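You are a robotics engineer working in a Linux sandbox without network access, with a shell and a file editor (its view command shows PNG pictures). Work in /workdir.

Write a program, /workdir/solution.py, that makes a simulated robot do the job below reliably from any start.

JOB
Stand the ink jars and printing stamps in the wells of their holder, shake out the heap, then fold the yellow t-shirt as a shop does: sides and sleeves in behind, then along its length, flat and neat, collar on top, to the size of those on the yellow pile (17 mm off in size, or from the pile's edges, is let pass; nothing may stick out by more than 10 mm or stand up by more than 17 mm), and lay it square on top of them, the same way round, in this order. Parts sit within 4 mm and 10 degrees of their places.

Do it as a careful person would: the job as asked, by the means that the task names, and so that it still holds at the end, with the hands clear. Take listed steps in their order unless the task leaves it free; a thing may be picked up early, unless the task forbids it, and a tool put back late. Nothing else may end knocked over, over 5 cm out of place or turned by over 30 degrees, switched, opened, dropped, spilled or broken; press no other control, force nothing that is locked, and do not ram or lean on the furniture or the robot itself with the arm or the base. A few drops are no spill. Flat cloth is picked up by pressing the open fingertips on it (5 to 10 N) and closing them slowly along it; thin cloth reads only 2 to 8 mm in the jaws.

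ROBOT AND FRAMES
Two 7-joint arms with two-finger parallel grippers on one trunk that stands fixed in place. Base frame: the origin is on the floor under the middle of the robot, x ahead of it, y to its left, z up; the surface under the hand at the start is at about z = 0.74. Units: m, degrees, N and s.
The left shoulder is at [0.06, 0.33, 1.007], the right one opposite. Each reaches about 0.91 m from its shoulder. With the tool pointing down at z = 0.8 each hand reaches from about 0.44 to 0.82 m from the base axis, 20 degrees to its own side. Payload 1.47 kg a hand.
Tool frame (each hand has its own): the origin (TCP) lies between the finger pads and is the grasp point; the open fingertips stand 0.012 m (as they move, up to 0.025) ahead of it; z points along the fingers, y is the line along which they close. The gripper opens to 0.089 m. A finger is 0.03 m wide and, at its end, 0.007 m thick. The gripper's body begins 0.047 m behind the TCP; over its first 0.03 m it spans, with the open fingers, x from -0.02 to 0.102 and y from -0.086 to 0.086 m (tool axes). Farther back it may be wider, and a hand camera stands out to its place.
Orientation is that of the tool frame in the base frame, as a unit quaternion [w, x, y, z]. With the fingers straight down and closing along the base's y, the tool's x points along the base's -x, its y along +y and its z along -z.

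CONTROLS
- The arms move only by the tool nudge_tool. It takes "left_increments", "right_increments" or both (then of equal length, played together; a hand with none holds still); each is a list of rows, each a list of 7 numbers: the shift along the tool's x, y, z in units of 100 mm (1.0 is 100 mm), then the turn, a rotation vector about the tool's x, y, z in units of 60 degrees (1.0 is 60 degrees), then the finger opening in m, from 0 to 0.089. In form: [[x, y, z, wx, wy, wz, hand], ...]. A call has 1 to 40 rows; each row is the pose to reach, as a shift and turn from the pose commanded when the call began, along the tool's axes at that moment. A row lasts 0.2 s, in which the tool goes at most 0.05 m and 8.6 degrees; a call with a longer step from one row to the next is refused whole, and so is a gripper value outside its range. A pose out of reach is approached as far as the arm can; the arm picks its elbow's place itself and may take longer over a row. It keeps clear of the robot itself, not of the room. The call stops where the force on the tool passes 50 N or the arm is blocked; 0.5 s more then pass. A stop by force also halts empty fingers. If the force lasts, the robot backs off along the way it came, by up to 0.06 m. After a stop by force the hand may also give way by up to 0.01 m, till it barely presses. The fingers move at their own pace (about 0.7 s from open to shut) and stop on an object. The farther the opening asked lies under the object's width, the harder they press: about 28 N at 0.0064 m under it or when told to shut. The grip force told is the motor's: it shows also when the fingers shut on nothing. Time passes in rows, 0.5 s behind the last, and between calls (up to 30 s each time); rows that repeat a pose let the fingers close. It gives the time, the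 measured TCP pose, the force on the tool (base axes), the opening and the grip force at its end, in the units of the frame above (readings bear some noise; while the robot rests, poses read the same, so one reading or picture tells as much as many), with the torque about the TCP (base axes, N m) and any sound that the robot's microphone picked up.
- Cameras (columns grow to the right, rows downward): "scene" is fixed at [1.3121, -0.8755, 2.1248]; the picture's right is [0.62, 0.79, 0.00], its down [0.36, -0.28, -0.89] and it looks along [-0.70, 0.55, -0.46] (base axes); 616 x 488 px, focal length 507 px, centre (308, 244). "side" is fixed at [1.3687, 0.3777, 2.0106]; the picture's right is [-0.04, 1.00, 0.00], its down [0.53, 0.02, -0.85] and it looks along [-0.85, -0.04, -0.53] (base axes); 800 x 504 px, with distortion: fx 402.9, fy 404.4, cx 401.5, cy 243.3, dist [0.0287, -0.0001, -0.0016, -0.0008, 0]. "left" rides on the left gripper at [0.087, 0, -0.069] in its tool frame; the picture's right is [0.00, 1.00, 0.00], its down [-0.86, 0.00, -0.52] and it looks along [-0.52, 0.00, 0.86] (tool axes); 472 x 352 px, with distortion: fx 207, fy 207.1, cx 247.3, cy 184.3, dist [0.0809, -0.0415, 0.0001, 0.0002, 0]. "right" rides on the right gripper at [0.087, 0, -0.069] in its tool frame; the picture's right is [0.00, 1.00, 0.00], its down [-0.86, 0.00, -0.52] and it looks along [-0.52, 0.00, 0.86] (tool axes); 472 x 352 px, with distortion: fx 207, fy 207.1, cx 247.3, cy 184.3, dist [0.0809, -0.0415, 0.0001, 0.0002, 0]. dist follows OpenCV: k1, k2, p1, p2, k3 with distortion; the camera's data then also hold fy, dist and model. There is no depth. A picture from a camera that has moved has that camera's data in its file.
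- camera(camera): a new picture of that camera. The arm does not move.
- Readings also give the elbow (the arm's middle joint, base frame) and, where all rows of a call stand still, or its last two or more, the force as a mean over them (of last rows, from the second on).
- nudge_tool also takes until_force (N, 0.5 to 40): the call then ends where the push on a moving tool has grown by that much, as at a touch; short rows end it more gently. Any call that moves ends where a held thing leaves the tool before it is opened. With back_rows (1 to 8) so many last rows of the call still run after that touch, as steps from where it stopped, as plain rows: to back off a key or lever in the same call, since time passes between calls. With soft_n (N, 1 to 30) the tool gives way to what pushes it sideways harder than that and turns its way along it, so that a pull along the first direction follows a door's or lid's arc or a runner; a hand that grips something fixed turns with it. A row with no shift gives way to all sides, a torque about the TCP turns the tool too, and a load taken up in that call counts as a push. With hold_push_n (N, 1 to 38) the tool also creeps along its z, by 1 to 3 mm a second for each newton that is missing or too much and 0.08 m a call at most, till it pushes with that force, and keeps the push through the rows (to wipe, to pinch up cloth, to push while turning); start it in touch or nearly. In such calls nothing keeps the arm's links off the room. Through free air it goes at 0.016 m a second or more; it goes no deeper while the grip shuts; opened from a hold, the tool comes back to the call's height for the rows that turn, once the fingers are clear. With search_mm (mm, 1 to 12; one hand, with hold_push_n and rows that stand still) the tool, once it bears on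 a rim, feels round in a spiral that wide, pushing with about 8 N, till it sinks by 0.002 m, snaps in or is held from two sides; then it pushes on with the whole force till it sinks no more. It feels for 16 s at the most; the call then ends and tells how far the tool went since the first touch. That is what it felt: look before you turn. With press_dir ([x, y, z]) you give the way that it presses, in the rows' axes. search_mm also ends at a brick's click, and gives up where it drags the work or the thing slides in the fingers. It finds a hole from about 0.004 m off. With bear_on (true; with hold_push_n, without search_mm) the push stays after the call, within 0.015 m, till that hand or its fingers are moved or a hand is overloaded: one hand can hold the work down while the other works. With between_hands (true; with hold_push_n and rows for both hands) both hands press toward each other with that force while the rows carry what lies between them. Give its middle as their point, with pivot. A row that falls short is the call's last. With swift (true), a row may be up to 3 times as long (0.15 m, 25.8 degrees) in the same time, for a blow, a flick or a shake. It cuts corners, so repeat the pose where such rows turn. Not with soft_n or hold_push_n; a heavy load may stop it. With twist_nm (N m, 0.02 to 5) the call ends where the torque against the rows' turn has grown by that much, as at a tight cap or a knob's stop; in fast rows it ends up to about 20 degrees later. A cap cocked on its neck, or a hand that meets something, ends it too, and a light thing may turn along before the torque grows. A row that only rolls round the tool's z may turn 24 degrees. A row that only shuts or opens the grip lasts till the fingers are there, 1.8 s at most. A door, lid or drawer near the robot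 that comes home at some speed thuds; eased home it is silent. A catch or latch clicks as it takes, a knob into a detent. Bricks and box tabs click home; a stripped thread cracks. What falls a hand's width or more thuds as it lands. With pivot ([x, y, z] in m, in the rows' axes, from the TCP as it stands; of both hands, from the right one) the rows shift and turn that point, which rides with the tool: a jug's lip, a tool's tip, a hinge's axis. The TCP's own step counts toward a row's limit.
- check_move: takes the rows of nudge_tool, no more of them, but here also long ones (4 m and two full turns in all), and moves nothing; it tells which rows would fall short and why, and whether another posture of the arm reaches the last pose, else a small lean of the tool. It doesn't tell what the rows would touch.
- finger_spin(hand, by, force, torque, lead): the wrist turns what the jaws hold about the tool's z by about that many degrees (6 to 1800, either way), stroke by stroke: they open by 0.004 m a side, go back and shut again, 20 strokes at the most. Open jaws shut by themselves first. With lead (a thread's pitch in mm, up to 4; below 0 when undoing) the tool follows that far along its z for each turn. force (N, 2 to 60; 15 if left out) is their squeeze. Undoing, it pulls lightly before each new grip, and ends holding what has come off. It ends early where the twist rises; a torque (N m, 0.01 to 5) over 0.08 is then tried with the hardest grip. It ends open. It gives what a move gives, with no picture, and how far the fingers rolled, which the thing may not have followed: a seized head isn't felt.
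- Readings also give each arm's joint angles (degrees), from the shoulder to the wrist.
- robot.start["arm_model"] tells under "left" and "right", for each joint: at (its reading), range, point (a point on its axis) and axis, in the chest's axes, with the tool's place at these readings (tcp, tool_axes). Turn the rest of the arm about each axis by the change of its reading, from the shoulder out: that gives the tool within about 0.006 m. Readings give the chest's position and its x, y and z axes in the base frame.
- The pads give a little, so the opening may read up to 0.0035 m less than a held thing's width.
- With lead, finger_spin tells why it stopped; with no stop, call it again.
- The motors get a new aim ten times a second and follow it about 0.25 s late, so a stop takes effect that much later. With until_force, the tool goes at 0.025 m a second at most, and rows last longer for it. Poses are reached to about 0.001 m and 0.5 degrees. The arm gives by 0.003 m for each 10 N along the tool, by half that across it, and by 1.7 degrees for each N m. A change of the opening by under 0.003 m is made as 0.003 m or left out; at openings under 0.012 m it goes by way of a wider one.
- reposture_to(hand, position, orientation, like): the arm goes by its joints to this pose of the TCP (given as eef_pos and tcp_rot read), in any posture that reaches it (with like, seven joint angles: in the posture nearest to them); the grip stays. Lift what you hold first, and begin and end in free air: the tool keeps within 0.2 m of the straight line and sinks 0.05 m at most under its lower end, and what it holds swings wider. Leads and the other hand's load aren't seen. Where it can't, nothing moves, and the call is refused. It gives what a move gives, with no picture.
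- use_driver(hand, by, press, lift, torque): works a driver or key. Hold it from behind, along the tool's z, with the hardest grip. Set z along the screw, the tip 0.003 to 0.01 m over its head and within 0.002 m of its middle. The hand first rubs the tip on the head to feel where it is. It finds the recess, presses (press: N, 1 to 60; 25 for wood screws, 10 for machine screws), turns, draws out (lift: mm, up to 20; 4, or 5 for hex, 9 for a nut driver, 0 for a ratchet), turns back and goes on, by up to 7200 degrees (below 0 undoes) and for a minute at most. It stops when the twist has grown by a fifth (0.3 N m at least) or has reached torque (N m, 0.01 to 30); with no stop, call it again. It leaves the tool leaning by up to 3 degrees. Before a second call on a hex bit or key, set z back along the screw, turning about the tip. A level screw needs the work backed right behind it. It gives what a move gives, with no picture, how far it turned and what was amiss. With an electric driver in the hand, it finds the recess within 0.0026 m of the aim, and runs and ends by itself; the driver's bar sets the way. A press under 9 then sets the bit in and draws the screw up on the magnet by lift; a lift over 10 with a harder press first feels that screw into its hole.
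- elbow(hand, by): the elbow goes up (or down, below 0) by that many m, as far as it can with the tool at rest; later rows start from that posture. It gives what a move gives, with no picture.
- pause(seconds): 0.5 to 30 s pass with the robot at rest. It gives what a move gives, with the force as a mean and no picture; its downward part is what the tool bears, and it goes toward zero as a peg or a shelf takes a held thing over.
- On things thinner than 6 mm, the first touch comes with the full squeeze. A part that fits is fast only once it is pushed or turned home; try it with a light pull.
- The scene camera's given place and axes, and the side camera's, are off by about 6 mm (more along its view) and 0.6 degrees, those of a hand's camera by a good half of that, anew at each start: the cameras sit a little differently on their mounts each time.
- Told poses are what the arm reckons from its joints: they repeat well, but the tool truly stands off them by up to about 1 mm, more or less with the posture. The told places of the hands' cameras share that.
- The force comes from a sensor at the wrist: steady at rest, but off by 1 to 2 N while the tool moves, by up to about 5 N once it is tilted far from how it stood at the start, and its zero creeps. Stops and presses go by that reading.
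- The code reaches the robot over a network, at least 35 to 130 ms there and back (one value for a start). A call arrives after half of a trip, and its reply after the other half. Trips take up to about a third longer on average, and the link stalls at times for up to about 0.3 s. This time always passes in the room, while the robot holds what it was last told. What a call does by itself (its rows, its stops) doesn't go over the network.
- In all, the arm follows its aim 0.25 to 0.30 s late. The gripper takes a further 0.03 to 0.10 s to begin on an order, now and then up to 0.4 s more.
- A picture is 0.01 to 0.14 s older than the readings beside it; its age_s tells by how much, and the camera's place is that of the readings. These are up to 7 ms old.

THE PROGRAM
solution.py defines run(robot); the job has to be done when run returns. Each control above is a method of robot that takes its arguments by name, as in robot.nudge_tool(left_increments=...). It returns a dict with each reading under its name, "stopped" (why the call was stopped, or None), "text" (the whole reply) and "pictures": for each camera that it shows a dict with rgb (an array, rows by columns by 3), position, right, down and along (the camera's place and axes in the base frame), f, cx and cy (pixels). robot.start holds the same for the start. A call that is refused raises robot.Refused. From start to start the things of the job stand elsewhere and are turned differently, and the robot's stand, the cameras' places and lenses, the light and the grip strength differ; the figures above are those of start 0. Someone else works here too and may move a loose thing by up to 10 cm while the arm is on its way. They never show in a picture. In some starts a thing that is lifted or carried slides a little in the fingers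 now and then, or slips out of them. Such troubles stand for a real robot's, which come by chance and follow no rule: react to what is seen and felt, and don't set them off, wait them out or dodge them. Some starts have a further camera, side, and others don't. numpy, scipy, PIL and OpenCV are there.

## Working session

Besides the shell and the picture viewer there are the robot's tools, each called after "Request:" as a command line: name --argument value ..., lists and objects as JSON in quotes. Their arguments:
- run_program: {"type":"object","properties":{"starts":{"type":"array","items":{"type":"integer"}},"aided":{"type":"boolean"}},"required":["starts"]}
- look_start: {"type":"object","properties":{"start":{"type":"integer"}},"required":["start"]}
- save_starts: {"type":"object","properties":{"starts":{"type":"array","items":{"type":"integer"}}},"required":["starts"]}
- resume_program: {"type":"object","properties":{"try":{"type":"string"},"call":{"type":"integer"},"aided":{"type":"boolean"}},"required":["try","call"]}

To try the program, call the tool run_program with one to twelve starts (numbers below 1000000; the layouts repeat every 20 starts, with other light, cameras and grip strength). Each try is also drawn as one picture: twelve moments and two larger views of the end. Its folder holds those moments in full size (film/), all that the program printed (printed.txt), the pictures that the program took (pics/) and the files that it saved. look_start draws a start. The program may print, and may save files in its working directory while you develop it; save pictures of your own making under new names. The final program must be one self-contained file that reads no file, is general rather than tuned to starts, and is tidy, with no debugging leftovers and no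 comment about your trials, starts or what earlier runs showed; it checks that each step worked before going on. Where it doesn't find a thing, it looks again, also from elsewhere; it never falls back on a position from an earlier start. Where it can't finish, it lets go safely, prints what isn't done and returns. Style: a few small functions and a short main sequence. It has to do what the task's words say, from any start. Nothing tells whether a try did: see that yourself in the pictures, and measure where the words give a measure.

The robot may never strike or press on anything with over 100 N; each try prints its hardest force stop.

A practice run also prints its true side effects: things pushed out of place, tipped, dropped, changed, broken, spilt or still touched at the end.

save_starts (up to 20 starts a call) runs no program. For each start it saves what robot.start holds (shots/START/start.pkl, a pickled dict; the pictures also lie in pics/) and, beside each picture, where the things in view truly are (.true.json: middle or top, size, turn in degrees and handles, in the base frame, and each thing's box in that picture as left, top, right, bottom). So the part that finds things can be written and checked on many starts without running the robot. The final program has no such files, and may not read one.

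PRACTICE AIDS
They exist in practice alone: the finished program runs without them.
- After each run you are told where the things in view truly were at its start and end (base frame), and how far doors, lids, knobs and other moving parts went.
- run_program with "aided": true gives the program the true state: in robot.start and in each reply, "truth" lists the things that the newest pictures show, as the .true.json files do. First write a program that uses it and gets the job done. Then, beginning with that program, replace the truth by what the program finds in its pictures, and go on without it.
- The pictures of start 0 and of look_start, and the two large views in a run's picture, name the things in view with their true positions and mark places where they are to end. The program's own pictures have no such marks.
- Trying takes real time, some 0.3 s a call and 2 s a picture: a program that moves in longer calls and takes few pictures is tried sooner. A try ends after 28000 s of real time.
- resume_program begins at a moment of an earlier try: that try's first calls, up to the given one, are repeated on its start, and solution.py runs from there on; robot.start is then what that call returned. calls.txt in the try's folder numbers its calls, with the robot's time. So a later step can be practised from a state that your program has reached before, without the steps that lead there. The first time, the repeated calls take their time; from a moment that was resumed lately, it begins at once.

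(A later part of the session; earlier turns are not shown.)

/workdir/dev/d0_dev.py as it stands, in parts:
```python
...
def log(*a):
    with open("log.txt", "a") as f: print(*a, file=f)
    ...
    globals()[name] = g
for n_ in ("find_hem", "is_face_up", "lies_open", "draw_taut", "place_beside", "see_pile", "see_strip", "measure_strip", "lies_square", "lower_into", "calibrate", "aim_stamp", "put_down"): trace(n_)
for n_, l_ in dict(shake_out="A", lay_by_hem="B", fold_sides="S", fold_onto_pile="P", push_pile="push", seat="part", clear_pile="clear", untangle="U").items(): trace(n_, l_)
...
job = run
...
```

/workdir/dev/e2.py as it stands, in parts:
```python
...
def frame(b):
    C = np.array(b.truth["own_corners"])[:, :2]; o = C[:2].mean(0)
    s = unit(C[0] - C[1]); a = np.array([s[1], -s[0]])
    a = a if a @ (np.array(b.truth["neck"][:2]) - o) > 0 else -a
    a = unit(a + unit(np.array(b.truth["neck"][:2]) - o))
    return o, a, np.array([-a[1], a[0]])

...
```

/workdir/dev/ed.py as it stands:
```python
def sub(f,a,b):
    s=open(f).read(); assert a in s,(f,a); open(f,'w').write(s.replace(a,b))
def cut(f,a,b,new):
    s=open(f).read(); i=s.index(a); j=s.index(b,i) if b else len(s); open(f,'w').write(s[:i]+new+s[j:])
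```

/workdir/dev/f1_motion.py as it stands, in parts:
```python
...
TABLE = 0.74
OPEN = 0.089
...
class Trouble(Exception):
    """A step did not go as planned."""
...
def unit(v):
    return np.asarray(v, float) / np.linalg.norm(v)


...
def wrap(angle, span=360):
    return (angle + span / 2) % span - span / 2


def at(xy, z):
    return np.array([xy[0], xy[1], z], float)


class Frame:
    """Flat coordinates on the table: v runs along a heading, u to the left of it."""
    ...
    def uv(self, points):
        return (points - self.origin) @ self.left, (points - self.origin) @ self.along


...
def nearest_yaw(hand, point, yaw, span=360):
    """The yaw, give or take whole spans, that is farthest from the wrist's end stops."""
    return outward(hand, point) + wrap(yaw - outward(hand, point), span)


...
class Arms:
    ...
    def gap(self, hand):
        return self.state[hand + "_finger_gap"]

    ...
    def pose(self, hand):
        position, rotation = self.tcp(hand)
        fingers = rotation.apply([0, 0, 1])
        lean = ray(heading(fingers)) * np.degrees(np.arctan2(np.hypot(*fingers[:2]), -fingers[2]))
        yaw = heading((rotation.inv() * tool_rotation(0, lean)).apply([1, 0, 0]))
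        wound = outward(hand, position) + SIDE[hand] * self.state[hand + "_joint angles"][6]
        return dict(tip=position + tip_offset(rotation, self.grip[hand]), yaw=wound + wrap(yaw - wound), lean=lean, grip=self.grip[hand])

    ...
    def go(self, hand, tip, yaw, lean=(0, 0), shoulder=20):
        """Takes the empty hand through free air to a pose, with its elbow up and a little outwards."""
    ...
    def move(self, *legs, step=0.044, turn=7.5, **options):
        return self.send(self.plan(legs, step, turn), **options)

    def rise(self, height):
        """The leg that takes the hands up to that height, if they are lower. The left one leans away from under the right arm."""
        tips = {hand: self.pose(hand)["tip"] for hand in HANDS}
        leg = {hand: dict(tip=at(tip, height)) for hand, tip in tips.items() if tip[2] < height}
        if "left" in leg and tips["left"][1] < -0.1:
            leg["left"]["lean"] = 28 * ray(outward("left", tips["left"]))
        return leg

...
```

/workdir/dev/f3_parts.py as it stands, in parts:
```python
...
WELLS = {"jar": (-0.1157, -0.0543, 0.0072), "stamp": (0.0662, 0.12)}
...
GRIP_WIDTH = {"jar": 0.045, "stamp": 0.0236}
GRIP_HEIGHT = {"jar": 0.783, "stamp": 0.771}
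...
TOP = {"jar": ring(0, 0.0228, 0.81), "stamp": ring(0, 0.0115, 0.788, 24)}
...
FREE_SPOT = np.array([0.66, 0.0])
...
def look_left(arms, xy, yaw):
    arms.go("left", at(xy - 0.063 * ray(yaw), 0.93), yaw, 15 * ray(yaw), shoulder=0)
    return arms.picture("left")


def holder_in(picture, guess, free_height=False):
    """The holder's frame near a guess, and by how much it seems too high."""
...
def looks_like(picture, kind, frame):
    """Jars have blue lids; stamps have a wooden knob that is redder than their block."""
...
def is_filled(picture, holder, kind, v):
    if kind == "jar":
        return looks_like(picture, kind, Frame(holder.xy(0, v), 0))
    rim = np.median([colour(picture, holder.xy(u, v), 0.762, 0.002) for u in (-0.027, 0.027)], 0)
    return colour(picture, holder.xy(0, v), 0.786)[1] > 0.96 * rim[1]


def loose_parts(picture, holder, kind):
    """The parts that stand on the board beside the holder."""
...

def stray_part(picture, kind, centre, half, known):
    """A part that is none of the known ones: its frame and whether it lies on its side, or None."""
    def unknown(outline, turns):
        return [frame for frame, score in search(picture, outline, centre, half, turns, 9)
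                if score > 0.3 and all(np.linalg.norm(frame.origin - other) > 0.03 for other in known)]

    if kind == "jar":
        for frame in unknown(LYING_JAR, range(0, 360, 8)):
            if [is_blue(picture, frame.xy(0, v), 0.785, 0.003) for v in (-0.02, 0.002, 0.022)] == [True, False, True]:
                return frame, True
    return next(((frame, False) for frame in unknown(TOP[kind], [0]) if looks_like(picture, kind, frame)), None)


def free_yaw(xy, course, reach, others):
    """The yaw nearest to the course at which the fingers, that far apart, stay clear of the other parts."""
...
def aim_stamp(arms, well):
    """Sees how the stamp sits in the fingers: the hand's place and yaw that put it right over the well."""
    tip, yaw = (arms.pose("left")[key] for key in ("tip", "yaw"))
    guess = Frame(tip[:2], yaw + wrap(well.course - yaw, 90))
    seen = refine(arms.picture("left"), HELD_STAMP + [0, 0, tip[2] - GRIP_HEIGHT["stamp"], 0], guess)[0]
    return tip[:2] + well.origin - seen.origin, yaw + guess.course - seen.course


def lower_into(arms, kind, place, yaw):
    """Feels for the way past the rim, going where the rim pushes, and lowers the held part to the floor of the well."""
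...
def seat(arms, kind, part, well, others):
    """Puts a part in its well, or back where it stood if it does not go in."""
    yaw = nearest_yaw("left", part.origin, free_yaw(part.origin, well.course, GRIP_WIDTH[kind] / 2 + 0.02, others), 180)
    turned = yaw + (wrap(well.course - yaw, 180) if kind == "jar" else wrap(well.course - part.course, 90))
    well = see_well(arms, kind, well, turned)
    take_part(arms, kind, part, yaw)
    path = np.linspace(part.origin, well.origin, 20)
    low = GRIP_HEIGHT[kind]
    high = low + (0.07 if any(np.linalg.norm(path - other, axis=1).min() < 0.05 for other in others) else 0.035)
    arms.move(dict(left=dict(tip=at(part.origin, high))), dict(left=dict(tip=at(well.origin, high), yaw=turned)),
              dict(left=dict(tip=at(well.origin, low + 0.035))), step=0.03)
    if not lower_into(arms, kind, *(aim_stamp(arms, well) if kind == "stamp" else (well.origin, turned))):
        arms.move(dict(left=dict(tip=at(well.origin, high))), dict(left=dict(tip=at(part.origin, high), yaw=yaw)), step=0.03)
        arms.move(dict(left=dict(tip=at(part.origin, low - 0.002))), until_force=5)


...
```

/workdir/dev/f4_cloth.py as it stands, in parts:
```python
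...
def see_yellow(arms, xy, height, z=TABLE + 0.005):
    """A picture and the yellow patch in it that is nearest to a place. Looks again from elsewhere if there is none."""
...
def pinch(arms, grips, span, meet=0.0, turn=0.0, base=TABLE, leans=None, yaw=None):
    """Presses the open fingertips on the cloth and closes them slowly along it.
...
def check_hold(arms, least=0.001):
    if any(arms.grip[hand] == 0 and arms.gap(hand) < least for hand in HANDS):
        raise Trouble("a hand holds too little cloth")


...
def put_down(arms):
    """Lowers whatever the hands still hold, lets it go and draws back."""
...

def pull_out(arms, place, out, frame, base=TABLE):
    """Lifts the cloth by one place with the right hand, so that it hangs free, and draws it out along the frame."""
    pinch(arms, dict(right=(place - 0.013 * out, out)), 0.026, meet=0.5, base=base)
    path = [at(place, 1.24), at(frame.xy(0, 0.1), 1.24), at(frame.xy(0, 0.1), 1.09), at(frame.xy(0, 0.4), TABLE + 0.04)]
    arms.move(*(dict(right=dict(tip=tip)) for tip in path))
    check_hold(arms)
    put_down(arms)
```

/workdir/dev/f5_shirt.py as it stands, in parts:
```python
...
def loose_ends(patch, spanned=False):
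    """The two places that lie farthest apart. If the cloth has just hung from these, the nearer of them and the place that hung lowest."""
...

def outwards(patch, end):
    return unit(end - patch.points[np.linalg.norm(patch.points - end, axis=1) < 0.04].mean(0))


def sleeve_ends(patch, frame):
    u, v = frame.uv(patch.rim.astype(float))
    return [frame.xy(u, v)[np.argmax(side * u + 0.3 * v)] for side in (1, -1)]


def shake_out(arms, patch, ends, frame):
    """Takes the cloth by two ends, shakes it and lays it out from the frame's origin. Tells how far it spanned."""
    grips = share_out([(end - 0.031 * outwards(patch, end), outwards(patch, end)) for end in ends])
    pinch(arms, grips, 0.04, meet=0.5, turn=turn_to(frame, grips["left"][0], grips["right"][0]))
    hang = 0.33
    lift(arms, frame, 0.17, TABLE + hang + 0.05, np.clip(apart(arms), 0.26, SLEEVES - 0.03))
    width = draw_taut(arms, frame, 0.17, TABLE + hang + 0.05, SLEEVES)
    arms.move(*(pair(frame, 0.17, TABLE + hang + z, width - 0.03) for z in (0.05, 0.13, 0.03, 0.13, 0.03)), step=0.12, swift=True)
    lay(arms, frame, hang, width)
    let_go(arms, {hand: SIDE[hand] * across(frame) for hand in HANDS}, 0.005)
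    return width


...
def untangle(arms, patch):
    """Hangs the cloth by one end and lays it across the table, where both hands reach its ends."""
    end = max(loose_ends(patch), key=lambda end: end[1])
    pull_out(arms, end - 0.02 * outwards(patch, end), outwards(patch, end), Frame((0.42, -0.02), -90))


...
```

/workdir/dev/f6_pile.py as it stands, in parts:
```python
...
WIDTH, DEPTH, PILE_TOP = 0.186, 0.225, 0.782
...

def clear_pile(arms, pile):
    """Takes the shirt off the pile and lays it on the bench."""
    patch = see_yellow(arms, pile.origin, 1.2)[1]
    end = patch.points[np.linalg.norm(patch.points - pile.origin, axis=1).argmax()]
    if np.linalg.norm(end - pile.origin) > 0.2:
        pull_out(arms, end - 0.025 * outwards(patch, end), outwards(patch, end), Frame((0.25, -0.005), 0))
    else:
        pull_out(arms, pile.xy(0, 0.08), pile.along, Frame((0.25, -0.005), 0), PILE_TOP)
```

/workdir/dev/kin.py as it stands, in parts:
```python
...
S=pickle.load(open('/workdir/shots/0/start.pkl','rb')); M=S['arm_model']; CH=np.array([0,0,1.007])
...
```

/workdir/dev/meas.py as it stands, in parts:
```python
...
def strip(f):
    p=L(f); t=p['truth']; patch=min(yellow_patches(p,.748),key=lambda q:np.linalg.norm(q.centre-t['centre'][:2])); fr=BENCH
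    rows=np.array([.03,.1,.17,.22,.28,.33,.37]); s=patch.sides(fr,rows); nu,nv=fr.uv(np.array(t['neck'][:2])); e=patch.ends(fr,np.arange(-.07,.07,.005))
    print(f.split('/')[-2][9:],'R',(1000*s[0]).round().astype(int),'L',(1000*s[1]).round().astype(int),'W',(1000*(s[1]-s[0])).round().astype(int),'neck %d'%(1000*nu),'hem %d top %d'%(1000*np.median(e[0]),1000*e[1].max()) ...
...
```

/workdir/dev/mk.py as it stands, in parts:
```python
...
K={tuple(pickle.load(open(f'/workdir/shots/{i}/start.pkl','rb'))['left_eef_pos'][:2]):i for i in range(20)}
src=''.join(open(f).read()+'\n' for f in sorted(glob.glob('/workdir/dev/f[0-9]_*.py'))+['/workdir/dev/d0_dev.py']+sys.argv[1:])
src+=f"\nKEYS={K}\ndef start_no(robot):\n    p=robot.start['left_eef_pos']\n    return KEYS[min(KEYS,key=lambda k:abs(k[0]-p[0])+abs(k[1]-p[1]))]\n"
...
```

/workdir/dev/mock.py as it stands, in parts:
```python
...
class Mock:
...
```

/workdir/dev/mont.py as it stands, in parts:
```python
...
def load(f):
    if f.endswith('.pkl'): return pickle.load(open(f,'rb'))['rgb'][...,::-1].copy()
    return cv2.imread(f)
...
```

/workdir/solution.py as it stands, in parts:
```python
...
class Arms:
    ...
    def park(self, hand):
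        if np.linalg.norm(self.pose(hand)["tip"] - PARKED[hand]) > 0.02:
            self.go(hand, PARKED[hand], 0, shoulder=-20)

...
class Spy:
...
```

View /workdir/v/a.png

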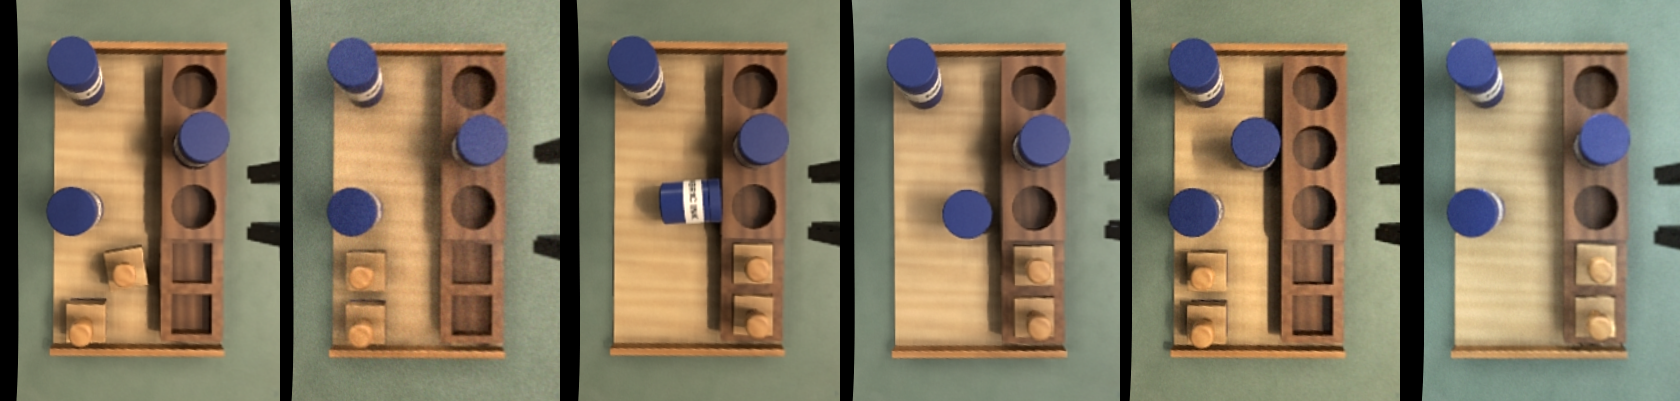

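```bash
cd /workdir/dev; python3 - <<'E'
from ed import *
f='f3_parts.py'
sub(f,'''    """Puts a part in its well, or back where it stood if it does not go in."""''','''    """Puts a part in its well, or back where it stood if it does not go in. Tells whether it went in."""''')
cut(f,'''    if not lower_into(arms, kind, *(aim''',None,'''    if lower_into(arms, kind, *(aim_stamp(arms, well) if kind == "stamp" else (well.origin, turned))):
        return True
    arms.move(dict(left=dict(tip=at(well.origin, high))), dict(left=dict(tip=at(part.origin, high), yaw=yaw)), step=0.03)
    arms.move(dict(left=dict(tip=at(part.origin, low - 0.002))), until_force=5)
    return False


def open_and_rise(arms):
    arms.move(dict(left=dict(grip=min(OPEN, arms.gap("left") + 0.016)), rows=3), arms.rise(0.88))


def shift_part(arms, tip, yaw, grip, goal, turned, lean=(0, 0)):
    """Takes a part as low as the fingers get, and sets it down elsewhere by touch."""
    arms.go("left", at(tip, 0.88), yaw)
    arms.move(dict(left=dict(tip=at(tip, 0.835), grip=grip)))
    arms.move(dict(left=dict(tip=tip)), until_force=5)
    arms.move(dict(left=dict(tip=arms.pose("left")["tip"] + [0, 0, 0.002])), dict(left=dict(grip=0)), {})
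    if not 0.015 < arms.gap("left") < grip - 0.01:
        raise Trouble("the part is not in the fingers")
    arms.move(arms.rise(0.85), dict(left=dict(tip=at(goal, 0.85), yaw=turned)), dict(left=dict(tip=at(goal, 0.82), lean=lean)), step=0.03)
    arms.move(dict(left=dict(tip=at(goal, TABLE + 0.005))), until_force=4)
    open_and_rise(arms)


def fetch_stray(arms, holder, kind, known):
    """Looks for a part that has slipped, and takes it one step towards standing on the board again. Tells whether it found one."""
    for xy in (holder.xy(-0.03, 0), FREE_SPOT, holder.xy(-0.2, 0.12)):
        stray = stray_part(look_left(arms, xy, 90), holder, kind, xy, 0.2, known)
        stray = stray and stray_part(look_left(arms, stray[0].origin, 90), holder, kind, stray[0].origin, 0.06, known)
        if stray:
            break
    else:
        return False
    part, lying = stray
    spot = max(holder.xy(np.full(12, -0.1), np.linspace(-0.11, 0.11, 12)), key=lambda xy: np.linalg.norm(xy - np.array([FREE_SPOT, *known]), axis=1).min())
    if not lying:
        yaw = nearest_yaw("left", part.origin, free_yaw(part.origin, holder.course, GRIP_WIDTH[kind] / 2 + 0.02, known), 180)
        shift_part(arms, at(part.origin, GRIP_HEIGHT[kind]), yaw, GRIP_WIDTH[kind] + 0.03, spot, yaw)
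    elif np.linalg.norm(part.origin - FREE_SPOT) < 0.06 and abs(wrap(part.course)) < 60:
        shift_part(arms, at(part.origin, 0.75), wrap(part.course), 0.075, FREE_SPOT, 0, (72, 0))
    else:
        endwise = abs(wrap(part.course - holder.course, 180)) < 35
        yaw = nearest_yaw("left", part.origin, part.course + 90 * endwise, 180)
        shift_part(arms, at(part.origin, 0.755), yaw, OPEN if endwise else 0.075, FREE_SPOT, np.clip(nearest_yaw("left", FREE_SPOT, yaw - part.course), -160, 110))
    return True


def seat_parts(arms, holder):
    """Fills one well after the other, looking anew before each. Parts that have slipped come first."""
    wells, seated = [(kind, v) for kind in WELLS for v in WELLS[kind]], set()
    for attempt in range(24):
        picture = look_left(arms, holder.xy(-0.058, 0), -90 if attempt > 5 and attempt % 2 else 90)
        holder = holder_in(picture, holder)[0]
        filled = {well for well in wells if is_filled(picture, holder, *well)}
        seated &= filled
        loose = [(kind, part) for kind in WELLS for part in loose_parts(picture, holder, kind)]
        known = [part.origin for kind, part in loose] + [holder.xy(0, v) for kind, v in seated]
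        missing = [kind for kind in WELLS if [thing[0] for thing in [*loose, *seated]].count(kind) < len(WELLS[kind])]
        jobs = [(kind, part, v) for kind, part in loose for v in WELLS[kind] if (kind, v) not in filled]
        try:
            if any(fetch_stray(arms, holder, kind, known) for kind in missing):
                continue
            if not jobs:
                break
            kind, part, v = min(jobs, key=lambda job: np.linalg.norm(job[1].origin - holder.xy(0, job[2])))
            if seat(arms, kind, part, Frame(holder.xy(0, v), holder.course), [xy for xy in known if xy is not part.origin]):
                seated.add((kind, v))
        except Trouble:
            pass
        open_and_rise(arms)
    if len(filled) < len(wells):
        raise Trouble("a well of the holder is still empty")
''')
sub(f,'def stray_part(picture, kind, centre, half, known):','def stray_part(picture, holder, kind, centre, half, known):')
sub(f,'''    return next(((frame, False) for frame in unknown(TOP[kind], [0]) if looks_like(picture, kind, frame)), None)''',
'''    for frame in unknown(TOP[kind], [0]):
        u, v = holder.uv(frame.origin)
        if looks_like(picture, kind, frame) and (kind == "jar" or -0.16 < u < 0.05 and abs(v) < 0.16):
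            return frame, False''')
# cloth changes
f='f4_cloth.py'
cut(f,'def pull_out',None,'''def pull_out(arms, grip, frame, base=TABLE):
    """Lifts the cloth by one place with the right hand, so that it hangs free, and draws it out along the frame."""
    pinch(arms, dict(right=grip), 0.04, meet=0.5, base=base)
    path = [at(grip[0], 1.24), at(frame.xy(0, 0.1), 1.24), at(frame.xy(0, 0.1), 1.09), at(frame.xy(0, 0.4), TABLE + 0.04)]
    arms.move(*(dict(right=dict(tip=tip)) for tip in path))
    check_hold(arms)
    put_down(arms)
''')
f='f5_shirt.py'
cut(f,'def outwards','\n\ndef sleeve_ends','''def end_grip(patch, end):
    """The grip that takes the cloth by that end."""
    out = unit(end - patch.points[np.linalg.norm(patch.points - end, axis=1) < 0.04].mean(0))
    return end - 0.031 * out, out
''')
sub(f,'[(end - 0.031 * outwards(patch, end), outwards(patch, end)) for end in ends]','[end_grip(patch, end) for end in ends]')
sub(f,'''    end = max(loose_ends(patch), key=lambda end: end[1])
    pull_out(arms, end - 0.02 * outwards(patch, end), outwards(patch, end), Frame((0.42, -0.02), -90))''','''    pull_out(arms, end_grip(patch, max(loose_ends(patch), key=lambda end: end[1])), Frame((0.42, -0.02), -90))''')
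f='f6_pile.py'
cut(f,'def clear_pile',None,'''def clear_pile(arms, pile):
    """Takes the shirt off the pile and lays it on the bench."""
    for v in (0.02, -0.02, 0.05):
        patch = see_yellow(arms, pile.origin, 1.2)[1]
        end = patch.points[np.linalg.norm(patch.points - pile.origin, axis=1).argmax()]
        grip, base = (end_grip(patch, end), TABLE) if np.linalg.norm(end - pile.origin) > 0.2 else ((pile.xy(0, v), pile.along), PILE_TOP)
        try:
            return pull_out(arms, grip, Frame((0.25, -0.005), 0), base)
        except Trouble:
            put_down(arms)
''')
sub('f7_main.py','''            try:
                clear_pile(arms, pile)
            except Trouble:
                put_down(arms)
''','''            clear_pile(arms, pile)
''')
sub('d0_dev.py','"aim_stamp", "put_down")','"aim_stamp", "put_down", "stray_part", "fetch_stray", "shift_part")')
E
cat > e15.py <<'E'
DROPS = {0: [("jar", .205)], 1: [("jar", .215)], 2: [("jar", .225)], 3: [("jar", .235)], 4: [("jar", .21)], 5: [("jar", .2)],
         6: [("stamp", .195)], 7: [("stamp", .205)], 8: [("stamp", .215)], 9: [("stamp", .225)], 10: [("stamp", .235)], 11: [("stamp", .21)]}
def body(spy, n):
    kind0, y0 = DROPS[n][0]
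    other = "stamp" if kind0 == "jar" else "jar"
    todo = [(kind0, y0), (other, y0 + 0.003), (kind0, y0 - 0.004)]
    tp = take_part; skip = [False]
    def take_(arms, kind, part, yaw):
        tp(arms, kind, part, yaw)
        d = [t for t in todo if t[0] == kind]
        if d and not skip[0]:
            todo.remove(d[0]); skip[0] = True; y = d[0][1]; h = GRIP_HEIGHT[kind] + 0.035; x = part.origin[0] + 0.004 * (n % 3 - 1)
            arms.move(dict(left=dict(tip=at(part.origin, h))), dict(left=dict(tip=[x, y, h])), step=0.03)
            arms.move(dict(left=dict(grip=OPEN)), {})
            log("DROP", kind, y); raise Trouble("forced drop")
        skip[0] = False
    globals()["take_part"] = take_
    sp = stray_part
    def sp_(picture, holder, kind, *a):
        log("truth", [(np.round(x["centre"], 3).tolist(), x["tilt"]) for x in SPY.all or [] if x["name"].endswith(kind) and (x["tilt"] > 3 or x["centre"][1] > 0.15 or x["centre"][1] < 0.1)])
        return sp(picture, holder, kind, *a)
    globals()["stray_part"] = sp_
    globals()["fold_shirt"] = lambda arms: None
    job(spy)
E
python3 mk.py e15.py; cat m4.py | head -40; python3 - <<'E'
import pickle,json,glob
import numpy as np
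for i in range(20):
    t=json.load(open(glob.glob(f'/workdir/shots/{i}/pics/*scene.true.json')[0]))
    t=t if isinstance(t,list) else list(t.values())[0]
    s=[x for x in t if isinstance(x,dict) and x.get('name')=='yellow t-shirt']
    print(i, s and (s[0]['centre'][:2], np.round(np.array(s[0]['corners'])[:,:2].max(0),2).tolist()), end='; ')
E
```

```text
import sys,os; sys.path[:0]=['/workdir/dev','/workdir']
from mock import *
import solution as S
os.makedirs('/tmp/m',exist_ok=True); os.chdir('/tmp/m')
PILES=[((.594,-.614),-121),((.643,-.699),-106),((.657,-.69),-72),((.449,-.675),-108),((.556,-.661),-58),((.593,-.759),-91)]
class Sc:
    def held(s,h,p): return .004
    def show(s):
        f=sys._getframe()
        while f.f_code.co_name!='body': f=f.f_back
        v=f.f_locals; c,y=PILES[n%6]
        if 'way' in v: c,y=v['way'][-1].origin,v['way'][-1].course-90
        return [],[{'name':'folded','centre':[*c,.771],'yaw':y}]+[{'name':'fabric ink jar' if x<.5 else 'printing stamp','centre':[x,.13,.77],'yaw':0,'tilt':0} for x in (.315,.383,.451,.516,.572)]
for n in map(int,sys.argv[1:]):
    print('start',n); open('log.txt','w'); m=Mock(n,Sc()); S.run(m); print(m.t); os.system('grep -A8 -e goal -e Trace log.txt | grep -v "^  \[" | grep -v -e SNAP -e slabs')Traceback (most recent call last):
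  File "<stdin>", line 6, in <module>
TypeError: 'float' object is not iterable
```

```bash
cd /workdir/dev; python3 - <<'E'
import pickle,json,glob
import numpy as np
for i in range(20):
  for f in glob.glob(f'/workdir/shots/{i}/pics/*.true.json'):
    t=json.load(open(f))
    t=t if isinstance(t,list) else [v for v in t.values() if isinstance(v,list) and v and isinstance(v[0],dict)][0]
    s=[x for x in t if isinstance(x,dict) and x.get('name')=='yellow t-shirt']
    if s:
        print(i, (s[0]['centre'][:2], np.round(np.array(s[0]['corners'])[:,:2].max(0),2).tolist()), end='; '); break
print([(x['name'],x.get('centre')) for x in t])
E
cat > m6.py <<'E'
import sys,os; sys.path[:0]=['/workdir/dev','/workdir']
from mock import *
import solution as S
os.makedirs('/tmp/m',exist_ok=True); os.chdir('/tmp/m')
class Sc:
    def held(s,h,p): return .045
    def show(s): return [],[]
holder=S.Frame((.44,.246),0)
for xy,c in [((.44,.18),90),((.44,.18),-90),((.33,.185),0),((.33,.185),180),((.55,.17),170),((.55,.17),-130),((.35,.15),130),((.66,0),0),((.66,0),50),((.66,0),-50),((.66,0),100),((.66,0),170),((.66,0),-120)]:
    open('log.txt','w'); m=Mock(2,Sc()); a=S.Arms(S.Spy(m)); a.park('right')
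    S.stray_part=lambda *x:(S.Frame(xy,c),True)
    try: S.fetch_stray(a,holder,'jar',[np.array([.315,.128])]); r='ok'
    except S.Trouble as e: r=str(e)
    print(xy,c,r,[l[l.index('q['):].strip() for l in open('log.txt') if 'q[' in l][-4:-1:2], round(float(a.pose('left')['yaw'])))
E
python3 m6.py
```

```text
0 ([0.323, -0.133], [0.42, -0.03]); 1 ([0.323, -0.133], [0.42, -0.03]); 2 ([0.317, -0.151], [0.42, -0.03]); 3 ([0.323, -0.133], [0.42, -0.03]); 4 ([0.317, -0.151], [0.42, -0.03]); 5 ([0.323, -0.133], [0.42, -0.03]); 6 ([0.323, -0.133], [0.42, -0.03]); 7 ([0.317, -0.151], [0.42, -0.03]); 8 ([0.317, -0.151], [0.42, -0.03]); 9 ([0.317, -0.151], [0.42, -0.03]); 10 ([0.317, -0.151], [0.42, -0.03]); 11 ([0.323, -0.133], [0.42, -0.03]); 12 ([0.317, -0.151], [0.42, -0.03]); 13 ([0.323, -0.133], [0.42, -0.03]); 14 ([0.317, -0.151], [0.42, -0.03]); 15 ([0.317, -0.151], [0.42, -0.03]); 16 ([0.323, -0.133], [0.42, -0.03]); 17 ([0.323, -0.133], [0.42, -0.03]); 18 ([0.317, -0.151], [0.42, -0.03]); 19 ([0.317, -0.151], [0.42, -0.03]); [('fabric ink jar', [0.315, 0.128, 0.775]), ('fabric ink jar', [0.383, 0.14, 0.775]), ('fabric ink jar', [0.451, 0.128, 0.775]), ('printing stamp', [0.516, 0.133, 0.767]), ('printing stamp', [0.572, 0.133, 0.767]), ('yellow t-shirt', [0.317, -0.151, 0.772]), ('ink holder', [0.44, 0.246, 0.757]), ('ink board', [0.44, 0.188, 0.748])]
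(0.44, 0.18) 90 ok ['q[13,9,8,142,-3,30,-67]', 'q[25,57,6,63,-6,60,-128]'] -160
(0.44, 0.18) -90 ok ['q[13,9,8,142,-3,30,-67]', 'q[25,57,6,64,-6,60,32]'] 0
(0.33, 0.185) 0 ok ['q[18,-8,10,162,3,26,-64]', 'q[25,57,6,63,-6,60,-58]'] -90
(0.33, 0.185) 180 ok ['q[18,-8,10,162,3,26,-64]', 'q[25,57,6,64,-6,60,122]'] 90
(0.55, 0.17) 170 ok ['q[12,24,6,118,-4,38,-79]', 'q[25,57,6,64,-6,60,122]'] 90
(0.55, 0.17) -130 ok ['q[12,24,6,118,-4,38,71]', 'q[25,57,6,63,-6,60,-128]'] -160
(0.35, 0.15) 130 ok ['q[20,-2,12,155,1,26,-19]', 'q[25,57,6,63,-6,60,-128]'] -160
(0.66, 0) 0 ok ['q[25,56,7,64,-6,60,32]', 'q[36,45,5,108,-131,54,156]'] 0
(0.66, 0) 50 ok ['q[25,56,7,64,-6,60,82]', 'q[36,45,5,108,-131,54,156]'] 0
(0.66, 0) -50 ok ['q[25,56,7,63,-6,60,-18]', 'q[36,45,5,108,-131,54,156]'] 0
(0.66, 0) 100 ok ['q[25,56,7,63,-6,61,-48]', 'q[25,57,6,63,-6,60,-128]'] -160
(0.66, 0) 170 ok ['q[25,56,7,63,-6,61,-68]', 'q[25,57,6,64,-6,60,122]'] 90
(0.66, 0) -120 ok ['q[25,56,7,63,-6,61,92]', 'q[25,57,6,63,-6,60,-128]'] -160
```

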